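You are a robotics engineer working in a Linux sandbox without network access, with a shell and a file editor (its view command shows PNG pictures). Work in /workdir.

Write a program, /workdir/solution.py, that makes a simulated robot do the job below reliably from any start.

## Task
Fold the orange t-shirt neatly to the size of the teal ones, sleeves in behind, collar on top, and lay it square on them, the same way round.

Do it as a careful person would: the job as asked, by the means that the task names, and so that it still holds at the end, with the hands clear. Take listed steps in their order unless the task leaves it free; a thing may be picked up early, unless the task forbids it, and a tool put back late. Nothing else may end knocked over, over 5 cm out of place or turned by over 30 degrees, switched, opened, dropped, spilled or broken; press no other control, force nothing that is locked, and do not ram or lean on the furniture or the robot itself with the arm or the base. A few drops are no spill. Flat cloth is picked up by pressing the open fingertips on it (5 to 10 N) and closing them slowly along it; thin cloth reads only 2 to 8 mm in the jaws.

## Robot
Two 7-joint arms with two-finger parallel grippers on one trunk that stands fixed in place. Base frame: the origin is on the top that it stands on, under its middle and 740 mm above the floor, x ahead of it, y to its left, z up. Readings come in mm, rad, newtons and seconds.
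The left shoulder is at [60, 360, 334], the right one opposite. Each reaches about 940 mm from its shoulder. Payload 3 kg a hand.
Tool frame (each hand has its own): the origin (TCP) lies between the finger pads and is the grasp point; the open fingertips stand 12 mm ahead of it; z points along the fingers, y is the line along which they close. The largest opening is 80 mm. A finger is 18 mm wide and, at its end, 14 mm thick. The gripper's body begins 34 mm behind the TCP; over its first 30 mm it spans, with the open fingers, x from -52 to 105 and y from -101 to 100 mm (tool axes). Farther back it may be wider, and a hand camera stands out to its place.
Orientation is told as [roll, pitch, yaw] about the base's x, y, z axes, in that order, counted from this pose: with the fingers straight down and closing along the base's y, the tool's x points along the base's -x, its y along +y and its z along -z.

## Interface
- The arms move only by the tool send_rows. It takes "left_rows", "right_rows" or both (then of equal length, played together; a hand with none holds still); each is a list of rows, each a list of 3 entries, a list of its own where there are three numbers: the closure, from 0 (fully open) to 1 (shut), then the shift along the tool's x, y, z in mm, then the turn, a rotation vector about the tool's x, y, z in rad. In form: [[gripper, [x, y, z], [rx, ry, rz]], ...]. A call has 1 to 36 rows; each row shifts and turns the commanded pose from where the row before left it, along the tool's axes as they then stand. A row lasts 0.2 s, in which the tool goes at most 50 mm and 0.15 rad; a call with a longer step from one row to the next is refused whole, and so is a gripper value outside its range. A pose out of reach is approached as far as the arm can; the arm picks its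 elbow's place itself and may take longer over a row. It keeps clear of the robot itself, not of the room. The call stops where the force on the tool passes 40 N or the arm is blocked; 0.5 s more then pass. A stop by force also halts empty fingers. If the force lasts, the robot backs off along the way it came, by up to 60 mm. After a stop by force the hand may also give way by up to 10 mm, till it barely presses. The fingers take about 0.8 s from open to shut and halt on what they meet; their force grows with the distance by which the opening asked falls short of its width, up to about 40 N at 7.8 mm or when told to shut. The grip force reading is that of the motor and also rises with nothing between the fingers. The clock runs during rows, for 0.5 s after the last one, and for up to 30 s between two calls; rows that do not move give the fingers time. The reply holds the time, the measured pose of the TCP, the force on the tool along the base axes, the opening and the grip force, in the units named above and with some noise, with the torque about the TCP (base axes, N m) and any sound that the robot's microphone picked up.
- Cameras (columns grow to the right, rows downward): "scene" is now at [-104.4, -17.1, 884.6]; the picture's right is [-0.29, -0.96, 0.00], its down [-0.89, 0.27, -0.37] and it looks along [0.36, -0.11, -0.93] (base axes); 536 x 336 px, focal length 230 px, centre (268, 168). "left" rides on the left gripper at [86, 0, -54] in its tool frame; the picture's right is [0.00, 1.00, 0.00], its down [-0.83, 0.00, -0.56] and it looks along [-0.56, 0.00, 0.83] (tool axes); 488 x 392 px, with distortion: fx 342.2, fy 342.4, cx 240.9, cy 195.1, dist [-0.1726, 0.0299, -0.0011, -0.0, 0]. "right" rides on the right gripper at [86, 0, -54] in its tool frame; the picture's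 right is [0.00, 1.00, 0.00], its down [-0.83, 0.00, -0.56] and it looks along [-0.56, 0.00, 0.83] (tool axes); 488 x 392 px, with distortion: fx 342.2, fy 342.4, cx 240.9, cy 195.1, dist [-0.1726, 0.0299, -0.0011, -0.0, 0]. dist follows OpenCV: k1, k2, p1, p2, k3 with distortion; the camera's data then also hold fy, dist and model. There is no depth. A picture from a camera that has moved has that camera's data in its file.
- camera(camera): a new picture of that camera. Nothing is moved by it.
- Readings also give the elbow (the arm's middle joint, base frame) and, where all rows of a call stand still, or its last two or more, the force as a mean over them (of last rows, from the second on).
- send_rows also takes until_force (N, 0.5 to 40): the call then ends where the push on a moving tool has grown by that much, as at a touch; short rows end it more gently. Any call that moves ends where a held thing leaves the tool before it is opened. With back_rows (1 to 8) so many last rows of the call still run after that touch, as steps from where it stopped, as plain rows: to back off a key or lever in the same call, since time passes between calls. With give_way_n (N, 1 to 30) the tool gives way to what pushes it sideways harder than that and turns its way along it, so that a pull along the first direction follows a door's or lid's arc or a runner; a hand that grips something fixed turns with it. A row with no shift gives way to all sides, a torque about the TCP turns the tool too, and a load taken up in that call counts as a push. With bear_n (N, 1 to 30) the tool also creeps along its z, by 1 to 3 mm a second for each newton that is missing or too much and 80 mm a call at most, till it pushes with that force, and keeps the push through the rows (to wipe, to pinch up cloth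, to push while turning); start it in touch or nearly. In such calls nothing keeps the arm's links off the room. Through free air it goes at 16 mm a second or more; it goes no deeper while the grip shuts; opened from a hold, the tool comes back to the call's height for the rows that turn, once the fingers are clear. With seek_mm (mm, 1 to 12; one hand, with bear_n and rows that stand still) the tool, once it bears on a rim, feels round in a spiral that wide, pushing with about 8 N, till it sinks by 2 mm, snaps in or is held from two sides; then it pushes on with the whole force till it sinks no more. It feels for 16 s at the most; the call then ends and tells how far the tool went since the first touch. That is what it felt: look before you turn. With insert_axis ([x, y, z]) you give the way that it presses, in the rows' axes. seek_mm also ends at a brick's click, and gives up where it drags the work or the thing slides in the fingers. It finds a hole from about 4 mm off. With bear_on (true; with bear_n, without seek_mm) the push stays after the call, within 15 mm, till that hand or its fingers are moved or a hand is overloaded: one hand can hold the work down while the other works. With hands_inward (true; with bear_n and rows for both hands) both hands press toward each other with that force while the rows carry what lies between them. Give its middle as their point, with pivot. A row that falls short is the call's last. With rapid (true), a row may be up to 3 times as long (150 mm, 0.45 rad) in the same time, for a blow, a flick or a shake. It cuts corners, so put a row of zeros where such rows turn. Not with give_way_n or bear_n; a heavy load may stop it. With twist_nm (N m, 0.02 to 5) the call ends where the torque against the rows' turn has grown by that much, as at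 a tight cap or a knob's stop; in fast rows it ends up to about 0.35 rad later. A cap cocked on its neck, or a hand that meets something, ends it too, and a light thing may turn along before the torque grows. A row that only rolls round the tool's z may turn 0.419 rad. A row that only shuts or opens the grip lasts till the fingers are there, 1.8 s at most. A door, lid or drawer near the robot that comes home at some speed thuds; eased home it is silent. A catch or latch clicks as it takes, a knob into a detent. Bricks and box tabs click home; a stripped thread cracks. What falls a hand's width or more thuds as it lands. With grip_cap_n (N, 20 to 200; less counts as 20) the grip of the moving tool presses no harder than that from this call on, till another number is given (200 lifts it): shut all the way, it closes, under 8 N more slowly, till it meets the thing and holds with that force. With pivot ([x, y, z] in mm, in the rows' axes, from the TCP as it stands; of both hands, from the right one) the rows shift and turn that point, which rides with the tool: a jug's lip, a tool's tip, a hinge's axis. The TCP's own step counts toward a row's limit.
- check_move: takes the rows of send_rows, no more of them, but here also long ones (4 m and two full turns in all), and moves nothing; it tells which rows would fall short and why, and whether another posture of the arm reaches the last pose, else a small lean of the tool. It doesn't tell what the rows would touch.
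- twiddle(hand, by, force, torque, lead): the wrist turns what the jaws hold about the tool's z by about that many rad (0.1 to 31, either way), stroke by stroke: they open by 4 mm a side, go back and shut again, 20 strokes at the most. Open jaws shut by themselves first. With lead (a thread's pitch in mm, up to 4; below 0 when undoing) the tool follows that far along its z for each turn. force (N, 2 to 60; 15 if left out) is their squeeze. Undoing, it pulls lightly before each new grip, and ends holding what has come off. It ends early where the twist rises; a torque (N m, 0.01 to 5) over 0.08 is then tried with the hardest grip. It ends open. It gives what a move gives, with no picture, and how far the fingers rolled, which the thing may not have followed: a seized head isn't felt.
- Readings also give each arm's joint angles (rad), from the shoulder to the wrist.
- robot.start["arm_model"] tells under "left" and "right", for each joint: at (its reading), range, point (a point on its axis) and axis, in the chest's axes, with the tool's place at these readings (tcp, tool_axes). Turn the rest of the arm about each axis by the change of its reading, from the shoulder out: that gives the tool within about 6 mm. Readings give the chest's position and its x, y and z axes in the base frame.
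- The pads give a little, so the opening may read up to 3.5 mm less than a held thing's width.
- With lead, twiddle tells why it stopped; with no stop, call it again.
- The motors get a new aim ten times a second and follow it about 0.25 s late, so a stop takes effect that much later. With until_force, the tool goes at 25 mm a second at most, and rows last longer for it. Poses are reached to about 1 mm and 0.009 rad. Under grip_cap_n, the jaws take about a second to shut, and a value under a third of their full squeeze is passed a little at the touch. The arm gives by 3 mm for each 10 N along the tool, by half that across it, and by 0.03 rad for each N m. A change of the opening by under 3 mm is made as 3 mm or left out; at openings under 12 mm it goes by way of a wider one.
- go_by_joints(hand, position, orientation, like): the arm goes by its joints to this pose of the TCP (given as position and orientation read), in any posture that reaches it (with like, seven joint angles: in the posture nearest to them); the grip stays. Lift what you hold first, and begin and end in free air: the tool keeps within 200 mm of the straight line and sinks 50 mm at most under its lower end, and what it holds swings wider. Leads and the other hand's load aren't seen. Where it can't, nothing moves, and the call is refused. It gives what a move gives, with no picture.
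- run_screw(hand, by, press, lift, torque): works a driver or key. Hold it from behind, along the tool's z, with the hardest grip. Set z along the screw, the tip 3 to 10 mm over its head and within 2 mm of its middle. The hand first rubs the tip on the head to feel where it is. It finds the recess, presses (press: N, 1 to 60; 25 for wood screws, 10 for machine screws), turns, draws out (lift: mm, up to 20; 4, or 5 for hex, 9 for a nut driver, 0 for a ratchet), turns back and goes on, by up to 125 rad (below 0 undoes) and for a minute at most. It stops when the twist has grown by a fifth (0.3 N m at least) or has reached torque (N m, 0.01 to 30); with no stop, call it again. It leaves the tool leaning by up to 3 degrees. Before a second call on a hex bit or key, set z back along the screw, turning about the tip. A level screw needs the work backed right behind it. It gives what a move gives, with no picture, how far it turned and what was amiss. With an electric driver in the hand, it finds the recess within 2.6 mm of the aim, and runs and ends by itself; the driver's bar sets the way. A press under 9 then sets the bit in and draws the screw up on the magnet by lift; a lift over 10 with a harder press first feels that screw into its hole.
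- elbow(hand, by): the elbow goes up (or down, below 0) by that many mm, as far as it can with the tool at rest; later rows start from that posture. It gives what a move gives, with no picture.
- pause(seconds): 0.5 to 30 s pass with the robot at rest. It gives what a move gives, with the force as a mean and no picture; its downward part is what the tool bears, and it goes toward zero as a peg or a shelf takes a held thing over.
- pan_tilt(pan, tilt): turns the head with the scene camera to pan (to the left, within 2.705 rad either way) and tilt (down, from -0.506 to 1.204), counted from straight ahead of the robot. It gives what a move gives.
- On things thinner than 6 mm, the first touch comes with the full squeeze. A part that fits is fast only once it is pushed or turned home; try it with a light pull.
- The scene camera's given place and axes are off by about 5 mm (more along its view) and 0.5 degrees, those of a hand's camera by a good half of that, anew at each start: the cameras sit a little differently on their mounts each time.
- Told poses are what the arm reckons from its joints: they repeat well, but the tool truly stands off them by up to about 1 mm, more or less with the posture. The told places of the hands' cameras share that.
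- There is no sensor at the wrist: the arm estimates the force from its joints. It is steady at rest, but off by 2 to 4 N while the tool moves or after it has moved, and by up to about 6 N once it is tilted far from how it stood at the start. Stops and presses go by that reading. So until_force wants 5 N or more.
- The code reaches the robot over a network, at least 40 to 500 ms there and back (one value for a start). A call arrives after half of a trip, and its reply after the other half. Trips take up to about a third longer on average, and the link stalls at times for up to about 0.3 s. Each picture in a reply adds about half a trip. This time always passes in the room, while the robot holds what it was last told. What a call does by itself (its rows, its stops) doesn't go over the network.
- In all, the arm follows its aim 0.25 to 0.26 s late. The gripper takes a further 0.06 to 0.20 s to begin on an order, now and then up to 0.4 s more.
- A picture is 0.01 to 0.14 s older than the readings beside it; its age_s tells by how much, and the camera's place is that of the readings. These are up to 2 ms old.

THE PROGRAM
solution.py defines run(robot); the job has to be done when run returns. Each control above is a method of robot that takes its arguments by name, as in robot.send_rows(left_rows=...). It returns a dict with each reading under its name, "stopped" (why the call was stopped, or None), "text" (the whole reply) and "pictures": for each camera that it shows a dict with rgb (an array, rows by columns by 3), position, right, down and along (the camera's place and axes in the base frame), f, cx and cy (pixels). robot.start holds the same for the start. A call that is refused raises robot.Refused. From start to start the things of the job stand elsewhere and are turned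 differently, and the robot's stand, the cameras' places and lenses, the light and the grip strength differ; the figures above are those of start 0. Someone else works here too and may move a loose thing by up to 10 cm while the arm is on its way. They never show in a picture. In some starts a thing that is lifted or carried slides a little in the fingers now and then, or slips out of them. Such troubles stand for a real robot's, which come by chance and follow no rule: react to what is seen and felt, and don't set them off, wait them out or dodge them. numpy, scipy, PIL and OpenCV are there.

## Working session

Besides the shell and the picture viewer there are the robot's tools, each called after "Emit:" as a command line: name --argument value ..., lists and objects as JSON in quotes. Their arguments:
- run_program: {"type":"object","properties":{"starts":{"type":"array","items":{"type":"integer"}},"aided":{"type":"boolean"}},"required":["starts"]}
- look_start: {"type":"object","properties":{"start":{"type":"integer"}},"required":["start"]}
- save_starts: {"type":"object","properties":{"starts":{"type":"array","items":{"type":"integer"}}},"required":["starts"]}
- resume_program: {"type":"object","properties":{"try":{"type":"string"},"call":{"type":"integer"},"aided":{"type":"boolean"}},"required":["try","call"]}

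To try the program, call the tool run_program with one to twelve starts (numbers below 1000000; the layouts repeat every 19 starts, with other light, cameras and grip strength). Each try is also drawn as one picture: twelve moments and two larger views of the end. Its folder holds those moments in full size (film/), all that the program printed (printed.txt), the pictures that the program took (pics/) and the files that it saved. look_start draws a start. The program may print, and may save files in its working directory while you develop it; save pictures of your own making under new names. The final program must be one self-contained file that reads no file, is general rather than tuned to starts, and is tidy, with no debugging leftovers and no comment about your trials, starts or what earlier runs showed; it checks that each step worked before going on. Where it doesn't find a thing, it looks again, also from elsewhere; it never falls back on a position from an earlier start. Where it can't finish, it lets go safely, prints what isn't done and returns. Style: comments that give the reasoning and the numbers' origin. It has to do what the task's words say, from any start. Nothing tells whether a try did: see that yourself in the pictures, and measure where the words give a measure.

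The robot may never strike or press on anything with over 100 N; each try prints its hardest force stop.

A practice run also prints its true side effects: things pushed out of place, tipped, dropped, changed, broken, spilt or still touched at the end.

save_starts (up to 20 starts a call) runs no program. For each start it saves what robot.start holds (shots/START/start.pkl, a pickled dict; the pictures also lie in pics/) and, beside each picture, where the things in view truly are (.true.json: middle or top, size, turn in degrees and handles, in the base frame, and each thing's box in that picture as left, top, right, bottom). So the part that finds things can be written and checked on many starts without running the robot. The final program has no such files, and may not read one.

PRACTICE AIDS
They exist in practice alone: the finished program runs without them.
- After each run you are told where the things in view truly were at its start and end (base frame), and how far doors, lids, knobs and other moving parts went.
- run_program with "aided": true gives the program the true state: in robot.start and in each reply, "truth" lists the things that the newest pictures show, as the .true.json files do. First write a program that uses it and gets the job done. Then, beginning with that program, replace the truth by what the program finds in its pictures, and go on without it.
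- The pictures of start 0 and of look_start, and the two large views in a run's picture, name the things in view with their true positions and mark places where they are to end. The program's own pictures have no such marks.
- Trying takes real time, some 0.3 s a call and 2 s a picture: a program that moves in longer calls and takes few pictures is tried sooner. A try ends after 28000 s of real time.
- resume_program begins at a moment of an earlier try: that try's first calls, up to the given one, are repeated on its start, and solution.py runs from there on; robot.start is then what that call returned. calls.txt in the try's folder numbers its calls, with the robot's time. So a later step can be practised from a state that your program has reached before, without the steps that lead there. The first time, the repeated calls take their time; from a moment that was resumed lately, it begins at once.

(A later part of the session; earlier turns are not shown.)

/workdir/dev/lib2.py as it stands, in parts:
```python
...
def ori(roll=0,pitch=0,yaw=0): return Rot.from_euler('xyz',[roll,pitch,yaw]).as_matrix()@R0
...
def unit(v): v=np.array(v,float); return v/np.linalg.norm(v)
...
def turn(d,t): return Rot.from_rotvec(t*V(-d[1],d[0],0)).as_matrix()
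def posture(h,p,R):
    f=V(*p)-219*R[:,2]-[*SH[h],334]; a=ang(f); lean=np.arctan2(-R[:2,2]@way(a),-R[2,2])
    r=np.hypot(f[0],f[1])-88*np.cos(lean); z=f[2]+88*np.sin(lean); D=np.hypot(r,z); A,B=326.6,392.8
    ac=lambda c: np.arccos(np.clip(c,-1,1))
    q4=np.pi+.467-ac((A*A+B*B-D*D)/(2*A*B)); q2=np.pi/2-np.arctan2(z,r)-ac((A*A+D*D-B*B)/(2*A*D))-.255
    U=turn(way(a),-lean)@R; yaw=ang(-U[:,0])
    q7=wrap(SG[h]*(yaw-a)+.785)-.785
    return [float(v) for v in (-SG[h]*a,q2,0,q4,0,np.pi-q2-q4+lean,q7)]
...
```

View /tmp/m0.png

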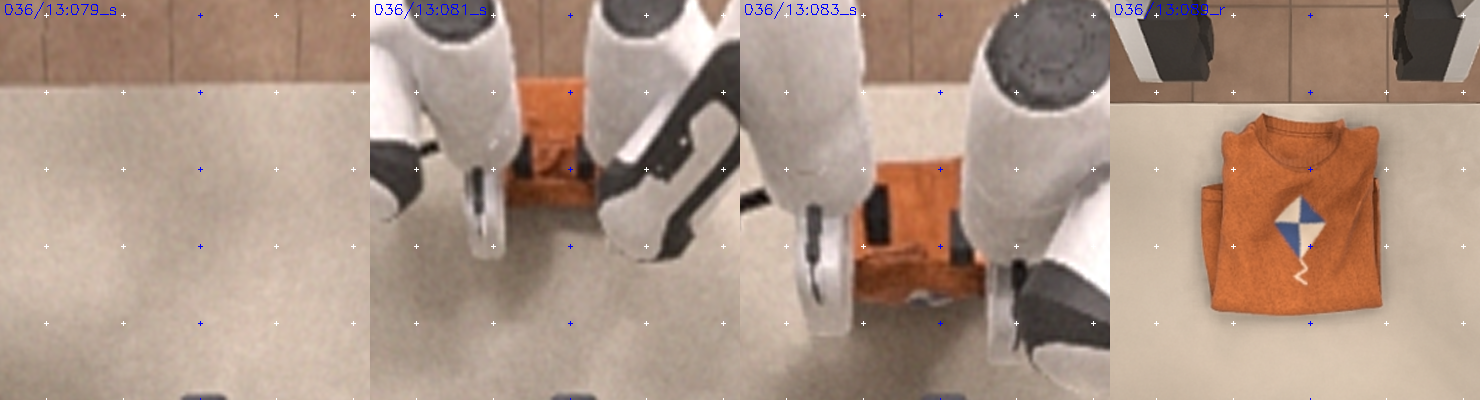

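```bash
cd /workdir; ls; ls dev; ls runs | tail -40; cat dev/lib2.py; cat dev/e21.py
```

```text
dev
pics
runs
shots
solution.py
start0
e1.py
e10.py
e11.py
e12.py
e13.py
e14.py
e15.py
e16.py
e17.py
e18.py
e19.py
e2.py
e20.py
e21.py
e3.py
e4.py
e5.py
e6.py
e7.py
e8.py
e9.py
kin.py
lg.sh
lib0.py
lib1.py
lib2.py
raw.py
sh2.py
sheet.py
u.py
v.py
008_start3
008_start8
009_start1
009_start11
009_start13
009_start2
009_start3
009_start8
010_start1
010_start11
010_start13
010_start2
010_start3
010_start8
011_start13
012_start13
013_start13
014_start13
015_start13
016_start13
017_start13
018_start13
019_start13
020_start13
021_start13
022_start13
023_start13
024_start13
025_start13
026_start13
027_start13
028_start13
029_start13
030_start13
031_start13
032_start13
033_start13
034_start13
035_start13
036_start13
import time
import numpy as np, cv2
from scipy.spatial.transform import Rotation as Rot
R0=np.diag([-1.,1.,-1.])
SG={'left':1,'right':-1}
def ori(roll=0,pitch=0,yaw=0): return Rot.from_euler('xyz',[roll,pitch,yaw]).as_matrix()@R0
def rpy(R): return Rot.from_matrix(R@R0).as_euler('xyz')
def log(*a):
    with open('log.txt','a') as f: print(*a,file=f)
SH={'left':np.array([60.,360]),'right':np.array([60.,-360])}
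def other(h): return 'left' if h=='right' else 'right'
def V(*a): return np.array(a,float)
def unit(v): v=np.array(v,float); return v/np.linalg.norm(v)
def ang(v): return float(np.arctan2(v[1],v[0]))
def way(a): return V(np.cos(a),np.sin(a))
def wrap(a): return (a+np.pi)%(2*np.pi)-np.pi
def turn(d,t): return Rot.from_rotvec(t*V(-d[1],d[0],0)).as_matrix()
def posture(h,p,R):
    f=V(*p)-219*R[:,2]-[*SH[h],334]; a=ang(f); lean=np.arctan2(-R[:2,2]@way(a),-R[2,2])
    r=np.hypot(f[0],f[1])-88*np.cos(lean); z=f[2]+88*np.sin(lean); D=np.hypot(r,z); A,B=326.6,392.8
    ac=lambda c: np.arccos(np.clip(c,-1,1))
    q4=np.pi+.467-ac((A*A+B*B-D*D)/(2*A*B)); q2=np.pi/2-np.arctan2(z,r)-ac((A*A+D*D-B*B)/(2*A*D))-.255
    U=turn(way(a),-lean)@R; yaw=ang(-U[:,0])
    q7=wrap(SG[h]*(yaw-a)+.785)-.785
    return [float(v) for v in (-SG[h]*a,q2,0,q4,0,np.pi-q2-q4+lean,q7)]
def ease(h,p,R,axis=None):
    """least lean that keeps the elbow from folding shut"""
    d=unit(V(*p[:2])-SH[h])
    if axis is not None:
        n=V(-axis[1],axis[0]); d=n*np.sign(n@d)
    for t in np.arange(0,.8,.05):
        Q=turn(d,t)@R
        if posture(h,p,Q)[3]<2.9: break
    return Q
class Short(Exception): pass
class Bot:
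    def __init__(s,robot):
        s.r=robot; s.last=robot.start; s.truth=None
        s.grip={h:(1. if s.gap(h)<20 else 1-s.gap(h)/80) for h in SG}; s.aim={h:s.pose(h) for h in SG}
    def gap(s,h): return s.last[h+'_finger_gap']
    def see(s,r,c):
        for t in r.get('truth') or []:
            if 'orange' in t['name']: s.truth=t; log('pic',c,[[int(x) for x in p] for p in t['own_corners']],t['neck'],t['lies_open'],t['top_z'])
            if 'teal' in t['name'] and t['centre'][2]>20: s.pile=t
    def pic(s,c):
        r=s.r.camera(camera=c); s.see(r,c); return r['pictures'][c]
    def pose(s,h):
        R=ori(*s.last[h+'_orientation']); return np.array(s.last[h+'_position'])+12*R[:,2],R
    def rows(s,h,path,start):
        p,R=start; p=p-12*R[:,2]; out=[]
        for q,Q,g in path:
            q=q-12*Q[:,2]
            out.append([float(np.clip(g,0,1)),(R.T@(q-p)).tolist(),Rot.from_matrix(R.T@Q).as_rotvec().tolist()]); p,R=q,Q
        return out
    def paths(s,W,step):
        cur={h:(*s.aim[h],s.grip[h]) for h in W}; P={h:[] for h in W}
        for i in range(len(next(iter(W.values())))):
            n=1;G={}
            for h in W:
                p,R,g=cur[h]; q,Q,c,m=(list(W[h][i])+[None]*3)[:4]
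                q=p if q is None else np.array(q,float); Q=R if Q is None else Q; c=g if c is None else c
                w=Rot.from_matrix(R.T@Q).as_rotvec(); G[h]=(p,R,q,w,g,c)
                n=max(n,m or 1,int(np.ceil(np.linalg.norm(q-p)/step)),int(np.ceil(np.linalg.norm(w)/(.14*max(1,step/46))))); cur[h]=(q,Q,c)
            for h,(p,R,q,w,g,c) in G.items(): P[h]+=[(p+(q-p)*j/n,R@Rot.from_rotvec(w*j/n).as_matrix(),g+(c-g)*j/n) for j in range(1,n+1)]
        return P
    def can(s,W):
        P=s.paths(W,1e4); r=s.r.check_move(**{h+'_rows':s.rows(h,P[h],s.aim[h]) for h in W})
        ok='every row is in reach' in r['text']
        if not ok: log('CANT',r['text'][:300].replace('\n',' '))
        return ok
    def go(s,W,step=44,tol=9,**k):
        P=s.paths(W,step); rows={h:s.rows(h,P[h],s.aim[h]) for h in W}; n=len(P[next(iter(W))])
        if step>48: k['rapid']=True
        for i in range(0,n,36):
            t=time.time(); L=s.last=s.r.send_rows(**{h+'_rows':r[i:i+36] for h,r in rows.items()},**k)
            j=min(i+36,n)-1; err={h:np.linalg.norm(s.pose(h)[0]-P[h][j][0]) for h in W}
            log('t=%.1f r=%.0f n=%d'%(L['time'],time.time()-t,j+1-i),*['%s %s e%.0f F%.0f g%.1f q%s'%(h[0],np.round(s.pose(h)[0]),err[h],L[h+'_ft_force'][2],s.gap(h),np.round(L[h+'_joint angles'],1)) for h in W],(L['stopped'] or '')[:70])
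            for h in W: s.aim[h]=P[h][j][:2]; s.grip[h]=P[h][j][2]
            if L['stopped'] or max(err.values())>tol:
                for h in W: s.aim[h]=s.pose(h)
                log('SHORT',[l[:200] for l in L['text'].split('\n') if 'short' in l])
                raise Short(L['stopped'] or 'short')
    def jump(s,h,p,R):
        p=V(*p); s.last=s.r.go_by_joints(hand=h,position=(p-12*R[:,2]).tolist(),orientation=rpy(R).tolist(),like=posture(h,p,R))
        s.aim[h]=(p,R); log('jump t=%.1f'%s.last['time'],h,np.round(s.pose(h)[0]),np.round(s.last[h+'_joint angles'],1),s.last['stopped'] or '')
    def park(s,h):
        p=V(500,SG[h]*480,300)
        if np.linalg.norm(s.pose(h)[0]-p)>20: s.jump(h,p,ori(0,0,-SG[h]*.5))
    def pinch(s,pts,gap=32,z0=1,zmin=-3,step=2.5):
        """pts: hand -> (xy,R); hands already hover over the points"""
        g=1-gap/80
        z={h:z0+9*abs(R[2,0])+(gap/2+7)*abs(R[2,1]) for h,(p,R) in pts.items()}
        s.go({h:[([*p,z[h]+40],R,g),([*p,z[h]+13],R)] for h,(p,R) in pts.items()})
        f0={h:s.last[h+'_ft_force'][2] for h in pts}
        try:
            s.go({h:[([*p,z[h]],R,g,2),(None,)] for h,(p,R) in pts.items()})
            for k in range(int((z0-zmin)/step+.5)):
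                light={h:s.last[h+'_ft_force'][2]-f0[h]<2.5 for h in pts}
                if not any(light.values()): break
                s.go({h:[(s.aim[h][0]-[0,0,step*light[h]],),(None,)] for h in pts})
        except Short: pass
        for k in range(3):
            try: s.go({h:[(None,None,1)] for h in pts},tol=12)
            except Short: pass
            if max(s.gap(h) for h in pts)<15: break
        if min(s.gap(h) for h in pts)<1: raise Short('empty')
    def look(s,h,x=370,y=0,z=440):
        s.park(other(h)); s.jump(h,[x,y,z],ori(0,0.59,0)); s.pic(h)
        return np.array(s.truth['own_corners'])[:,:2],np.array(s.truth['neck'][:2])
def arc(p,R,d,Lf,z1,t1=.6,loss=10):
    p=V(*p); d=V(*d); c=p+d*Lf; L=Lf-loss; a1=np.pi-np.arcsin(min(z1/L,.9)); out=[]
    for f in np.linspace(0,1,7)[1:]:
        a=a1*f; r=Lf-loss*f; out.append(([*(c-d*r*np.cos(a)),3*(1-f)+r*np.sin(a)],turn(d,t1*f)@R))
    return out
def drop(w,d,R,gap=36):
    x=V(*w[0]); d=V(*d,0); return [(None,None,1-gap/80),(x+d*25+[0,0,25],),(x+d*35+[0,0,90],R)]
def run(robot):
    try: job(robot)
    except Short as e: log('ABORT',e); robot.camera(camera='scene')
def pair(h,p,t0=0,yaw=np.pi/2):
    """closing along x, camera outward; the wrist leans away from the robot as far as the elbow needs"""
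    for t in np.arange(t0,.8,.03):
        R=turn((1,0),t)@ori(0,0,-SG[h]*yaw)
        if posture(h,p,R)[3]<2.92: break
    return R
def two(b,pts,yc=0,**k):
    W={}
    for h,sg in SG.items():
        W[h]=[]; last=b.aim[h][0]
        for x,w,z,*t in pts:
            q=V(x,yc+sg*w,z); n=int(np.ceil(np.linalg.norm(q-last)/110))
            W[h]+=[(last+(q-last)*j/n,pair(h,last+(q-last)*j/n,*t)) for j in range(1,n+1)]; last=q
    n=min(len(w) for w in W.values())
    if any(len(w)!=n for w in W.values()): W={h:[(V(x,yc+sg*w,z),pair(h,V(x,yc+sg*w,z),*t)) for x,w,z,*t in pts] for h,sg in SG.items()}
    b.go(W,**k)
def off(b,x,w,z,yc=0):
    b.go({h:[(None,None,.55),(b.aim[h][0]+[0,0,35],),([x,yc+sg*w,z],pair(h,[x,yc+sg*w,z]))] for h,sg in SG.items()},tol=30)
def job(robot):
    b=Bot(robot); yc=20
    b.park('right')
    R={h:ori(0,0,-sg*np.pi/2) for h,sg in SG.items()}; P={'left':V(283,96),'right':V(266,-56)}
    for h in SG: b.jump(h,[350,yc+SG[h]*150,200],R[h])
    b.go({h:[([*P[h],90],)] for h in SG})
    b.pinch({h:(P[h],R[h]) for h in SG},gap=60)
    two(b,[(290,76,60),(380,76,200),(480,76,430),(560,76,430)],yc,step=36); b.pic('scene')
    two(b,[(560,76,150),(500,76,60),(330,76,50)],yc,step=36); b.pic('scene')
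    two(b,[(220,76,110),(160,76,230)],yc,step=30); b.pic('scene')
    two(b,[(190,76,215),(280,76,190),(350,76,130),(395,76,70,.4),(412,76,40,.6)],yc,step=30)
    b.go({h:[(None,None,.45),(b.aim[h][0]+[25,0,25],),(b.aim[h][0]+[35,SG[h]*30,110],R[h])] for h in SG})
    b.look('right',x=400)
```

```bash
cd /workdir; cat dev/u.py; cat dev/v.py; cat dev/lg.sh; cat dev/e15.py; cat dev/e16.py
```

```text
import numpy as np, cv2, pickle, json
def project(cam,P):
    P=np.asarray(P,float); d=P-np.array(cam['position'])
    x=d@np.array(cam['right']); y=d@np.array(cam['down']); z=d@np.array(cam['along'])
    zz=np.maximum(z,1e-3); x=x/zz; y=y/zz
    r2=x*x+y*y
    if 'dist' in cam:
        k1,k2,p1,p2,k3=cam['dist']; k=1+k1*r2+k2*r2*r2+k3*r2**3
        x,y=x*k+2*p1*x*y+p2*(r2+2*x*x), y*k+p1*(r2+2*y*y)+2*p2*x*y
    u=cam['cx']+cam['f']*x; v=cam['cy']+cam.get('fy',cam['f'])*y
    bad=(z<1)|(r2>(1.3 if 'dist' in cam else 9))
    return np.stack([np.where(bad,-1e4,u),np.where(bad,-1e4,v)],-1)
def top(cam,x0,x1,y0,y1,res=2.0,z=0):
    xs=np.arange(x1,x0,-res); ys=np.arange(y1,y0,-res)
    X,Y=np.meshgrid(xs,ys,indexing='ij')
    uv=project(cam,np.stack([X,Y,np.full_like(X,z)],-1)).astype(np.float32)
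    return cv2.remap(cam['rgb'],uv[...,0],uv[...,1],cv2.INTER_CUBIC)
def grid(im,x0,x1,y0,y1,res,step=100):
    im=im.copy()
    for x in range(int(np.ceil(x0/step))*step,int(x1),step):
        r=int((x1-x)/res); 
        for y in range(int(np.ceil(y0/step))*step,int(y1),step):
            c=int((y1-y)/res); cv2.drawMarker(im,(c,r),(0,0,255) if (x==0 or y==0) else (255,255,255),cv2.MARKER_CROSS,4,1)
    return im
def loadpic(path):
    cam=json.load(open(path.replace('.png','.json')))
    cam['rgb']=cv2.imread(path)[...,::-1].copy()
    return cam
def save(p,im): cv2.imwrite(p,np.ascontiguousarray(im[...,::-1]))
def tile(ims,n):
    ims=list(ims)
    while len(ims)%n: ims.append(ims[0]*0)
    return np.vstack([np.hstack(ims[j:j+n]) for j in range(0,len(ims),n)])
import sys,glob,os
from u import *
# v.py RUN[,RUN] res box z [first]: rectified hand pictures, plus zoomed scene pictures
os.path.exists("/tmp/m0.png") and os.remove("/tmp/m0.png")
res=float(sys.argv[2]); box=[float(v) for v in sys.argv[3].split(',')]; z=float(sys.argv[4]) if len(sys.argv)>4 else 0
first=int(sys.argv[5]) if len(sys.argv)>5 else 1
ims=[]
for run in sys.argv[1].split(','):
  for d in sorted(glob.glob(f'/workdir/runs/{run}*')):
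    ps=sorted(glob.glob(f'{d}/pics/*.png'))
    ps=[p for p in ps if not p.split('/')[-1].startswith('000')]
    for p in ps[first:]:
      n=p.split('/')[-1]
      im=grid(top(loadpic(p),*box,res,z),*box,res); cv2.putText(im,d.split('/')[-1].replace('_start','/')+':'+n[:5],(3,14),0,.5,(0,0,255),1); ims.append(im)
save('/tmp/m0.png',tile(ims,min(len(ims),max(1,1700//ims[0].shape[1]))))
for d in /workdir/runs/$1*; do echo "== $d"; grep -v '^jump' $d/log.txt | sed 's/q\[[^]]*\]//g; s/  */ /g' | cut -c1-${2:-150}; tail -1 $d/calls.txt; done
def job(robot):
    b=Bot(robot); h='right'; R=ori()
    b.jump(h,[450,12,110],R); b.pinch({h:((450,12),R)},gap=40)
    b.go({h:[([455,12,10],),([570,12,8],),(None,None,.5),([570,12,90],)]},step=25)
    for sg in (-1,1):
        h='left' if sg<0 else 'right'; d=(0,-sg)
        cs,nk=b.look(h,x=400); yc=12
        c=max(cs[2:],key=lambda c:c[1]*sg); p=c+[30,-sg*26]
        b.jump(h,[*p,110],R); b.pinch({h:(p,R)})
        W=arc(p,R,d,abs(p[1]-yc)-84,42,.65,14)
        b.go({h:W+drop(W[-1],d,R)},step=35)
    b.look(h,x=400)
def job(robot):
    b=Bot(robot); h='left'; R=ori()
    p=V(330,108)
    b.jump(h,[*p,120],R); b.pinch({h:(p,R)},gap=56)
    C=V(300,484); a=-.38; e=C+85*way(a+np.pi/2)
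    def P(x,y,z,yaw): return ([x,y,z],ease(h,[x,y,z],ori(0,0,yaw),way(yaw+np.pi/2)))
    b.go({h:[P(330,130,20,0),P(320,260,30,0),P(318,330,75,0),P(318,390,100,0)]},step=25); b.pic('scene')
    b.go({h:[P(320,460,90,-.1),P(328,520,75,-.28)]},step=25); b.pic('scene')
    b.go({h:[P(*e,54,a),(None,None,.3),P(*(e+15*way(a+np.pi/2)),80,a),P(*e,150,a)]},step=25)
    b.jump(h,[400,480,380],ori(0,.75,0)); b.pic(h)
```

```bash
cd /workdir; cat dev/e7.py; echo ------; cat dev/e19.py; echo -----; cat dev/e20.py; echo ----; cat dev/e8.py; ls runs/010_start3 runs/010_start3/pics; cat runs/010_start3/calls.txt
```

```text
def look(b,x=350):
    b.go({'left':[b.park('left')],'right':[([x,-20,440],ori(0,0.59,0))]})
    b.pic('right')
    cs=np.array(b.truth['own_corners'])[:,:2]; return cs,np.array(b.truth['neck'][:2])
def run(robot):
    try: job(robot)
    except Short as e: log('ABORT',e); robot.camera(camera='scene')
def job(robot):
    b=Bot(robot); b.see(robot.start,'start')
    b.last=robot.pan_tilt(pan=0,tilt=1.15)
    var={226:0,256:1,316:0,271:1,288:0,295:1,223:0,272:1}[int(b.truth['centre'][0])]
    log('var',var)
    h='left'; o='right'
    for k in range(3):
        T=b.truth; c=np.array(T['own_corners'][3]); m=np.array(T['centre']); d=unit((m-c)[:2])
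        b.go({o:[b.park(o)]})
        p=c[:2]+d*(7+2*k)
        try:
            b.pinch({h:(p,level(h,p,near_yaw(h,p,ang(d)+np.pi/2)))},hover=100)
            b.go({h:[([*p,100],None),tip(h,[320,-100,580],t=-.3),(None,None,None,2)]}); break
        except Short: b.go({h:[([400,200,300],ori(),0.5)]}); b.pic('scene')
    b.go({h:[tip(h,[310,-160,510],t=-.2),tip(h,[330,280,60])]},step=40)
    b.go({o:[([330,-90,400],ori(0,0.59,0))]}); b.pic(o)
    cs=np.array(b.truth['own_corners']); m=np.array(b.truth['centre'])
    c=cs[2]; d=unit((m-c)[:2]); p=c[:2]+d*14
    b.pinch({o:(p,level(o,p,near_yaw(o,p,ang(d)+np.pi/2)))})
    def two(pts,rel=False,yaw=.9,**k): b.go({h:[tip(h,[x,sg*w,z],-sg*yaw) for x,w,z in pts]+(b.release(h,[pts[-1][0],sg*pts[-1][1],pts[-1][2]]) if rel else []) for h,sg in SG.items()},**k)
    two([(400,200,350),(420,245,450)])
    b.pic('scene')
    two([(560,245,400),(560,245,150),(400,245,60),(270,245,25)],rel=True,step=40)
    cs,nk=look(b)
    def side(a,c): return {'left':a,'right':c} if a[1]>c[1] else {'left':c,'right':a}
    w=120
    P={h:nk+[36,sg*w] for h,sg in SG.items()}
    b.pinch({h:(p,level(h,p,-SG[h]*1.1)) for h,p in P.items()},g=.6,thick=4,via={h:[tip(h,[330,sg*170,200],-sg*1.1)] for h,sg in SG.items()})
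    if var==0: two([(nk[0]+30,w,40),(110,w,30),(105,w,12)],rel=True,yaw=1.3,step=30)
    else:
        two([(400,w,300),(520,w,400),(550,w,150),(400,w,60),(110,w,30),(105,w,12)],rel=True,yaw=1.3,step=40)
    cs,nk=look(b)
    hm=(cs[0]+cs[1])/2; up=unit(nk-hm); e=np.array([up[1],-up[0]]); log('dims',np.linalg.norm(nk-hm),np.linalg.norm(cs[0]-cs[1]),np.linalg.norm(cs[2]-cs[3]))
    if b.truth['lies_open']<.8: raise Short('not flat')
    for h,sg in SG.items():
        b.go({other(h):[b.park(other(h))]})
        for hem,S in enumerate((side(cs[2],cs[3]),side(cs[0],cs[1]))):
            c=S[h]
            p=c-e*sg*14+up*(max(18,c[0]-478) if hem else -12); u=(p-hm)@e; D=2*(abs(u)-90); q=p-e*sg*D
            y0=azi(h,p) if not hem else 0
            b.pinch({h:(p,level(h,p,y0))},via={h:[tip(h,[330,sg*200,160],y0)]})
            W=[]
            for f in (.1,.3,.5,.7,.9,1):
                x=p+(q-p)*f; W.append(tip(h,[*x,6+10*f+0.62*D/2*np.sin(np.pi*f)**.8],y0))
            b.go({h:W+b.release(h,W[-1][0])},step=35)
    cs,nk=look(b)
    hm=(cs[0]+cs[1])/2; up=unit(nk-hm); e=np.array([up[1],-up[0]])
    P={h:nk-up*24+e*75*sg for h,sg in SG.items()}; a=ang(-up)
    Y={'left':a-np.pi/2,'right':a+np.pi/2}
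    b.pinch({h:(p,level(h,p,Y[h])) for h,p in P.items()},thick=6,g=.4,via={h:[tip(h,[300,sg*120,200],Y[h])] for h,sg in SG.items()})
    D=2*(215-30)
    W={h:[tip(h,[*(p-up*D*f),10+16*f+0.75*D/2*np.sin(np.pi*f)**.8],Y[h]) for f in (.1,.3,.5,.7,.9,1)] for h,p in P.items()}
    b.go({h:w+b.release(h,w[-1][0]) for h,w in W.items()},step=35)
    look(b); b.pic('scene')
------
def job(robot):
    b=Bot(robot); h='right'; R=ori(0,0,np.pi/2)
    b.jump(h,[400,12,110],R); b.pinch({h:((400,12),R)},gap=30)
    b.go({h:[([398,12,8],),([335,12,6],),(None,None,.6),([335,12,90],)]},step=25)
    cs,nk=b.look(h,x=400); b.park(h)
    S=dict(zip(('right','left'),sorted(cs[:2],key=lambda c:c[1])))
    R={h:ori(0,0,-sg*np.pi/4) for h,sg in SG.items()}; P={h:S[h]-V(8,sg*6) for h,sg in SG.items()}
    for h in SG: b.jump(h,[*P[h],120],R[h])
    b.pinch({h:(P[h],R[h]) for h in SG},gap=36)
    def two(pts,**k): b.go({h:[([x,sg*w,z],turn((-1,0),t)@ori(0,0,-sg*np.pi/2)) for x,w,z,t in pts] for h,sg in SG.items()},**k)
    two([(450,145,100,0),(450,147,520,0),(570,148,500,0)]); b.pic('scene')
    two([(560,148,200,0),(470,148,60,0),(250,148,25,0),(240,148,12,.2)],step=40)
    b.go({h:[(None,None,.55),(b.aim[h][0]+[-15,0,15],),(b.aim[h][0]+[-15,SG[h]*20,110],)] for h in SG})
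    b.look('right',x=400)
-----
def job(robot):
    b=Bot(robot)
    two(b,[(540,148,300),(430,148,200),(260,148,220),(200,140,280),(195,115,80)],step=40); off(b,330,200,260)
    cs,nk=b.look('right',x=400); b.park('right')
    P={h:nk+[-30,sg*116] for h,sg in SG.items()}
    for h,sg in SG.items(): b.jump(h,[*P[h],130],ori(0,0,-sg*np.pi/2))
    b.pinch({h:(P[h],ori(0,0,-sg*np.pi/2)) for h,sg in SG.items()},gap=40)
    two(b,[(nk[0]-60,115,150),(300,115,440),(240,115,440),(240,115,400),(310,115,345),(440,115,295)],step=36); b.pic('scene')
    two(b,[(400,115,280),(300,115,240),(225,115,175),(175,115,95),(148,115,32)],step=30); off(b,300,190,220)
    b.look('right',x=380)
----
def job(robot):
    b=Bot(robot)
    b.go({h:[([b.pose(h)[0][0]-5,SG[h]*135,14],None)]+b.release(h,[b.pose(h)[0][0]-5,SG[h]*135,14])[:3]+[tip(h,[260,SG[h]*170,120],-SG[h]*1.1)] for h in SG},tol=25)
    cs,nk=look(b)
    def side(a,c): return {'left':a,'right':c} if a[1]>c[1] else {'left':c,'right':a}
    hm=(cs[0]+cs[1])/2; up=unit(nk-hm); e=np.array([up[1],-up[0]]); log('dims',np.linalg.norm(nk-hm),np.linalg.norm(cs[0]-cs[1]),np.linalg.norm(cs[2]-cs[3]))
runs/010_start3:
calls.txt
film
film.png
log.txt
pics
printed.txt
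solution.py

runs/010_start3/pics:
000_left.json
000_left.png
000_right.json
000_right.png
000_scene.json
000_scene.png
013_right.json
013_right.png
020_scene.json
020_scene.png
024_right.json
024_right.png
030_scene.json
030_scene.png
1 1.5 s pan_tilt
2 5.1 s send_rows
3 9.0 s send_rows
4 10.5 s send_rows
5 23.0 s send_rows
6 27.2 s send_rows
7 32.1 s send_rows
8 35.8 s send_rows
9 36.2 s camera
10 39.7 s send_rows
11 41.3 s send_rows
12 44.0 s send_rows
13 47.4 s send_rows
14 47.9 s camera
15 54.9 s send_rows
16 57.8 s send_rows
17 58.2 s camera
18 62.3 s send_rows
19 63.9 s send_rows
20 65.2 s send_rows
21 66.6 s send_rows
22 67.0 s camera
```

View /workdir/start0/pics/000_scene.png

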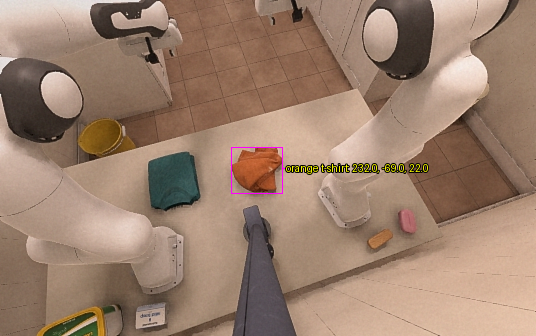

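```bash
cd /workdir/dev; python v.py 010_start 2.6 0,600,-380,420 0 0; python - <<'E'
import cv2
im=cv2.imread('/tmp/m0.png'); print(im.shape)
E
```

```text
(924, 1540, 3)
```

View /tmp/m0.png

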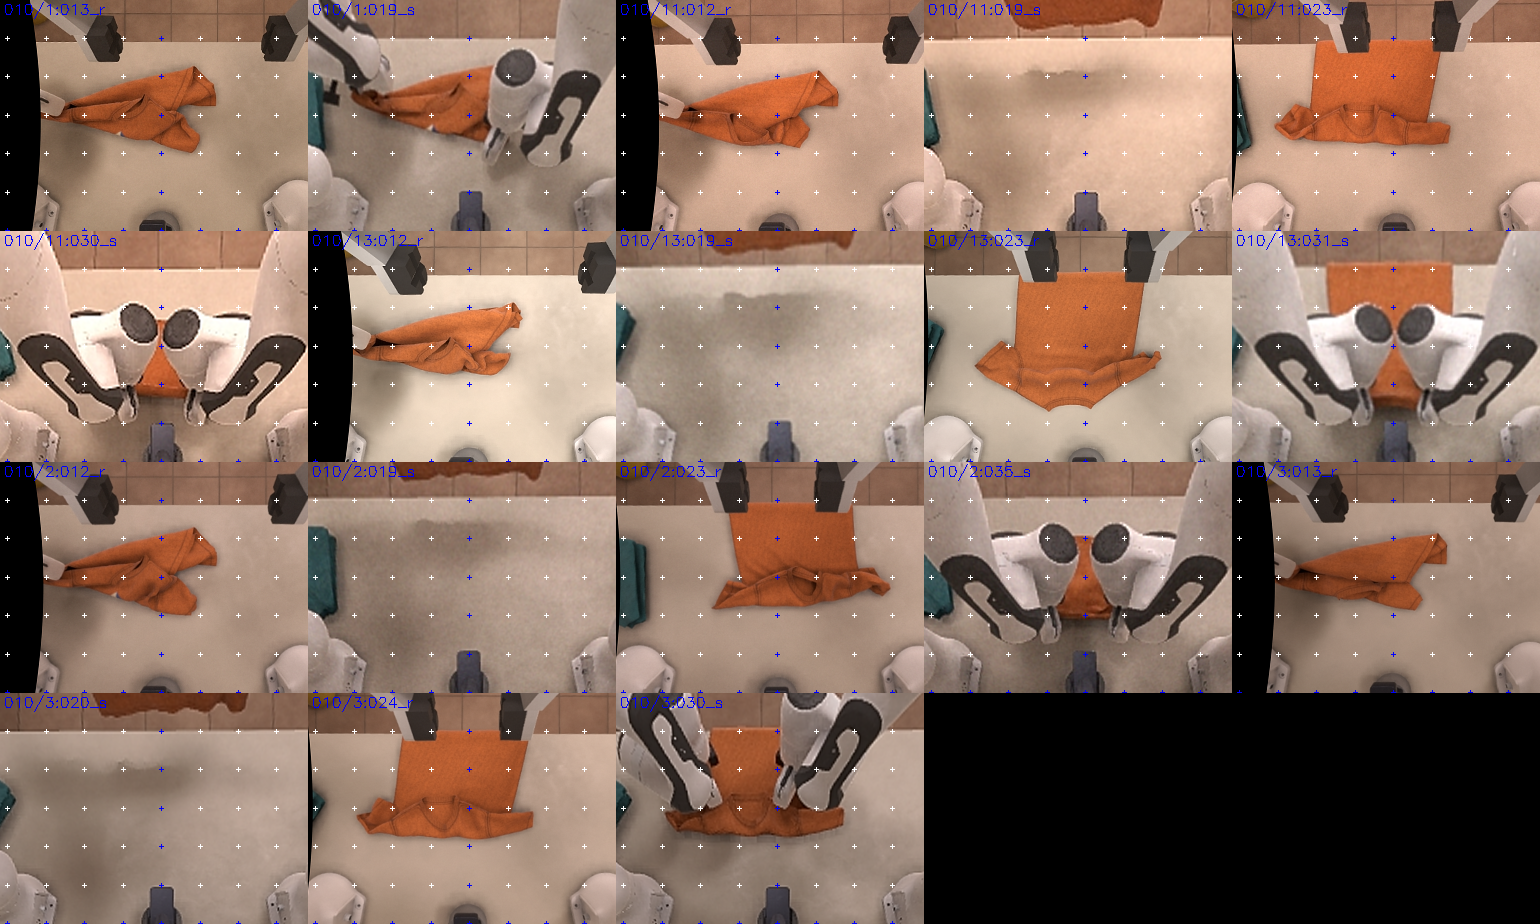

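```bash
cd /workdir; ls runs/036_start13/film runs/036_start13/pics; tail -22 runs/036_start13/calls.txt; sh dev/lg.sh 036; python - <<'E'
import cv2,glob,numpy as np
ps=sorted(glob.glob('/workdir/runs/036_start13/pics/*scene.png'))[-3:]
print(ps)
ims=[cv2.imread(p) for p in ps]
cv2.imwrite('/tmp/a.png',np.hstack(ims))
E
```

```text
runs/036_start13/film:
00_132s.png
01_139s.png
02_139s.png
03_153s.png
04_153s.png
05_153s.png
06_157s.png
07_157s.png
08_161s.png
09_172s.png
10_172s.png
11_175s.png

runs/036_start13/pics:
068_right.json
068_right.png
079_scene.json
079_scene.png
081_scene.json
081_scene.png
083_scene.json
083_scene.png
089_right.json
089_right.png
45 124.2 s send_rows
46 129.3 s send_rows
47 131.9 s go_by_joints
48 132.0 s camera
49 134.9 s go_by_joints
50 137.1 s go_by_joints
51 139.4 s go_by_joints
52 140.9 s send_rows
53 142.1 s send_rows
54 143.4 s send_rows
55 146.0 s send_rows
56 152.6 s send_rows
57 152.7 s camera
58 157.3 s send_rows
59 157.4 s camera
60 160.5 s send_rows
61 160.6 s camera
62 164.3 s send_rows
63 167.1 s send_rows
64 171.8 s go_by_joints
65 174.9 s go_by_joints
66 175.0 s camera
== /workdir/runs/036_start13
t=140.9 r=2 n=4 l [283. 96. 90.] e0 F0 g36.2 r [266. -56. 90.] e0 F1 g36.2 
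t=142.1 r=4 n=3 l [284. 96. 14.] e1 F1 g60.2 r [266. -56. 14.] e0 F2 g60.4 
t=143.4 r=8 n=3 l [284. 96. 4.] e3 F10 g60.1 r [266. -56. 4.] e3 F5 g60.2 
t=146.0 r=19 n=1 l [284. 96. 5.] e4 F8 g4.6 r [267. -56. 4.] e4 F9 g3.8 
t=152.6 r=59 n=20 l [560. 96. 431.] e1 F0 g4.4 r [560. -56. 430.] e1 F-2 g3.8 
pic scene [[631, 64, 61], [647, -65, 54], [578, 29, 348], [589, 21, 378]] [549.0, 18.0, 426.0] 0.12 451.0
t=157.3 r=31 n=19 l [330. 96. 51.] e1 F-1 g4.4 r [330. -56. 50.] e0 F-1 g3.8 
pic scene [[539, 72, -187], [544, -37, -195], [413, 28, 20], [391, 14, 30]] [319.0, 18.0, 47.0] 0.29 70.0
t=160.5 r=21 n=12 l [161. 97. 230.] e1 F-2 g4.4 r [160. -57. 231.] e1 F-1 g3.8 
pic scene [[381, 103, 17], [393, -49, 8], [196, 23, 147], [207, 25, 176]] [150.0, 19.0, 228.0] 0.36 249.0
t=164.3 r=33 n=15 l [413. 96. 40.] e1 F-1 g4.4 r [412. -56. 41.] e1 F-1 g3.8 
t=167.1 r=21 n=7 l [447. 126. 150.] e0 F-1 g44.4 r [447. -86. 150.] e0 F-1 g43.9 
pic right [[380, 110, 10], [392, -40, 9], [403, 33, 4], [396, 101, 9]] [470.0, 13.0, 2.0] 0.35 34.0
66 175.0 s camera
['/workdir/runs/036_start13/pics/079_scene.png', '/workdir/runs/036_start13/pics/081_scene.png', '/workdir/runs/036_start13/pics/083_scene.png']
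```

View /workdir/runs/036_start13/film.png

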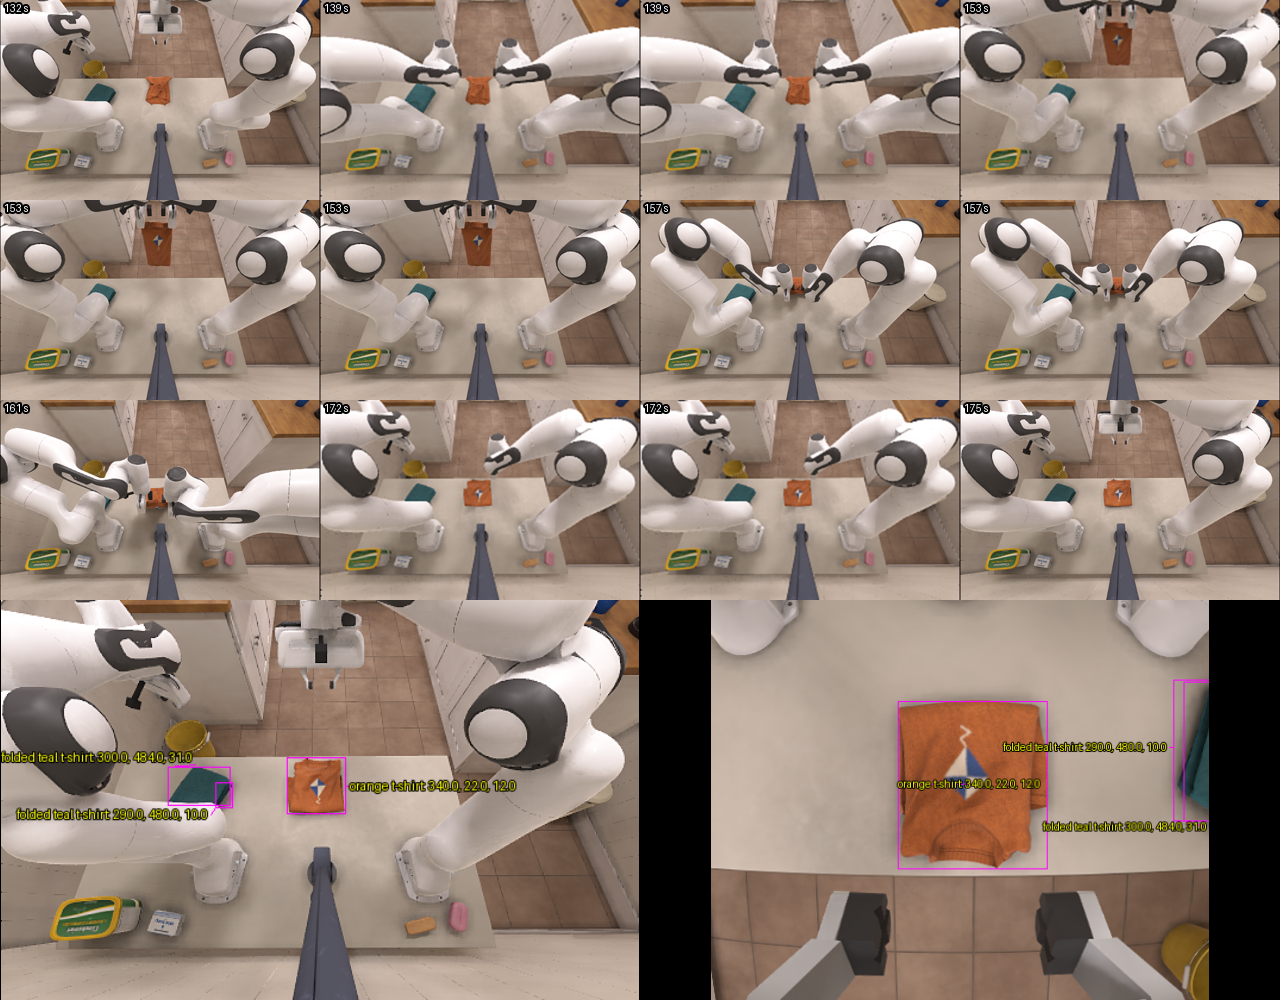

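```bash
cd /workdir/dev; cat kin.py | head -60; python - <<'E'
from lib2 import *
for name,f in [('y-close pitch',lambda t:ori(0,t,0)),('x-close roll',lambda t:turn((1,0),t)@ori(0,0,-np.pi/2)),('diag',lambda t:turn(unit((1,-1)),t)@ori(0,0,-np.pi/4))]:
  for t in (.3,.45,.6,.75,.9):
    out=[]
    for y in (148,120,76,40):
      for z in (5,100,220):
        x=400
        while x>40 and posture('left',[x,y,z],f(t))[3]<2.95: x-=5
        out.append(x)
      out.append('|')
    print(name,t,*out)
E
```

```text
import numpy as np, pickle
from scipy.spatial.transform import Rotation as Rot
from lib0 import ori,rpy
def rot(a,t):
    K=np.array([[0,-a[2],a[1]],[a[2],0,-a[0]],[-a[1],a[0],0]]); return np.eye(3)+np.sin(t)*K+(1-np.cos(t))*K@K
class Arm:
    def __init__(s,start,h):
        m=start['arm_model'][h]; c=np.array(start['chest position'])
        s.at=np.array(m['at']); s.lo,s.hi=np.array(m['range']).T
        s.pt=np.array(m['point'])+c; s.ax=np.array(m['axis']); s.ax/=np.linalg.norm(s.ax,axis=1)[:,None]
        s.tcp=np.array(m['tcp'])+c; s.R=np.array(m['tool_axes']).T
    def fk(s,q):
        R=np.eye(3); t=np.zeros(3); P=[];A=[]
        for i in range(7):
            P.append(R@s.pt[i]+t); A.append(R@s.ax[i])
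            r=rot(s.ax[i],q[i]-s.at[i]); t=t+R@(s.pt[i]-r@s.pt[i]); R=R@r
        return R@s.tcp+t,R@s.R,np.array(P),np.array(A)
if __name__=='__main__':
    d=pickle.load(open('../shots/0/start.pkl','rb'))
    np.set_printoptions(precision=2,suppress=True)
    for h in('left','right'):
        a=Arm(d,h); p,R,P,A=a.fk(np.zeros(7)); print(h,p,R,P,A,sep='\n')
    a=Arm(d,'right')
    print(a.fk([0.698, 0.286, 0.145, 2.812, -0.681, 0.056, 1.52])[:3])
y-close pitch 0.3 210 240 205 | 180 215 175 | 95 155 100 | 40 65 40 |
y-close pitch 0.45 175 205 170 | 145 180 140 | 45 120 75 | 40 40 40 |
y-close pitch 0.6 135 170 140 | 100 145 115 | 40 90 55 | 40 40 40 |
y-close pitch 0.75 95 140 115 | 55 110 90 | 40 55 40 | 40 40 40 |
y-close pitch 0.9 45 105 90 | 40 75 65 | 40 40 40 | 40 40 40 |
x-close roll 0.3 210 240 205 | 180 215 175 | 95 155 100 | 40 65 40 |
x-close roll 0.45 175 205 170 | 145 180 140 | 45 120 75 | 40 40 40 |
x-close roll 0.6 135 170 140 | 100 145 115 | 40 90 55 | 40 40 40 |
x-close roll 0.75 95 140 115 | 55 110 90 | 40 55 40 | 40 40 40 |
x-close roll 0.9 45 105 90 | 40 75 65 | 40 40 40 | 40 40 40 |
diag 0.3 175 210 150 | 120 165 85 | 40 40 40 | 40 40 40 |
diag 0.45 105 150 75 | 40 85 40 | 40 40 40 | 40 40 40 |
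diag 0.6 40 70 40 | 40 40 40 | 40 40 40 | 40 40 40 |
diag 0.75 40 40 40 | 40 40 40 | 40 40 40 | 40 40 40 |
diag 0.9 40 40 40 | 40 40 40 | 40 40 40 | 40 40 40 |
```

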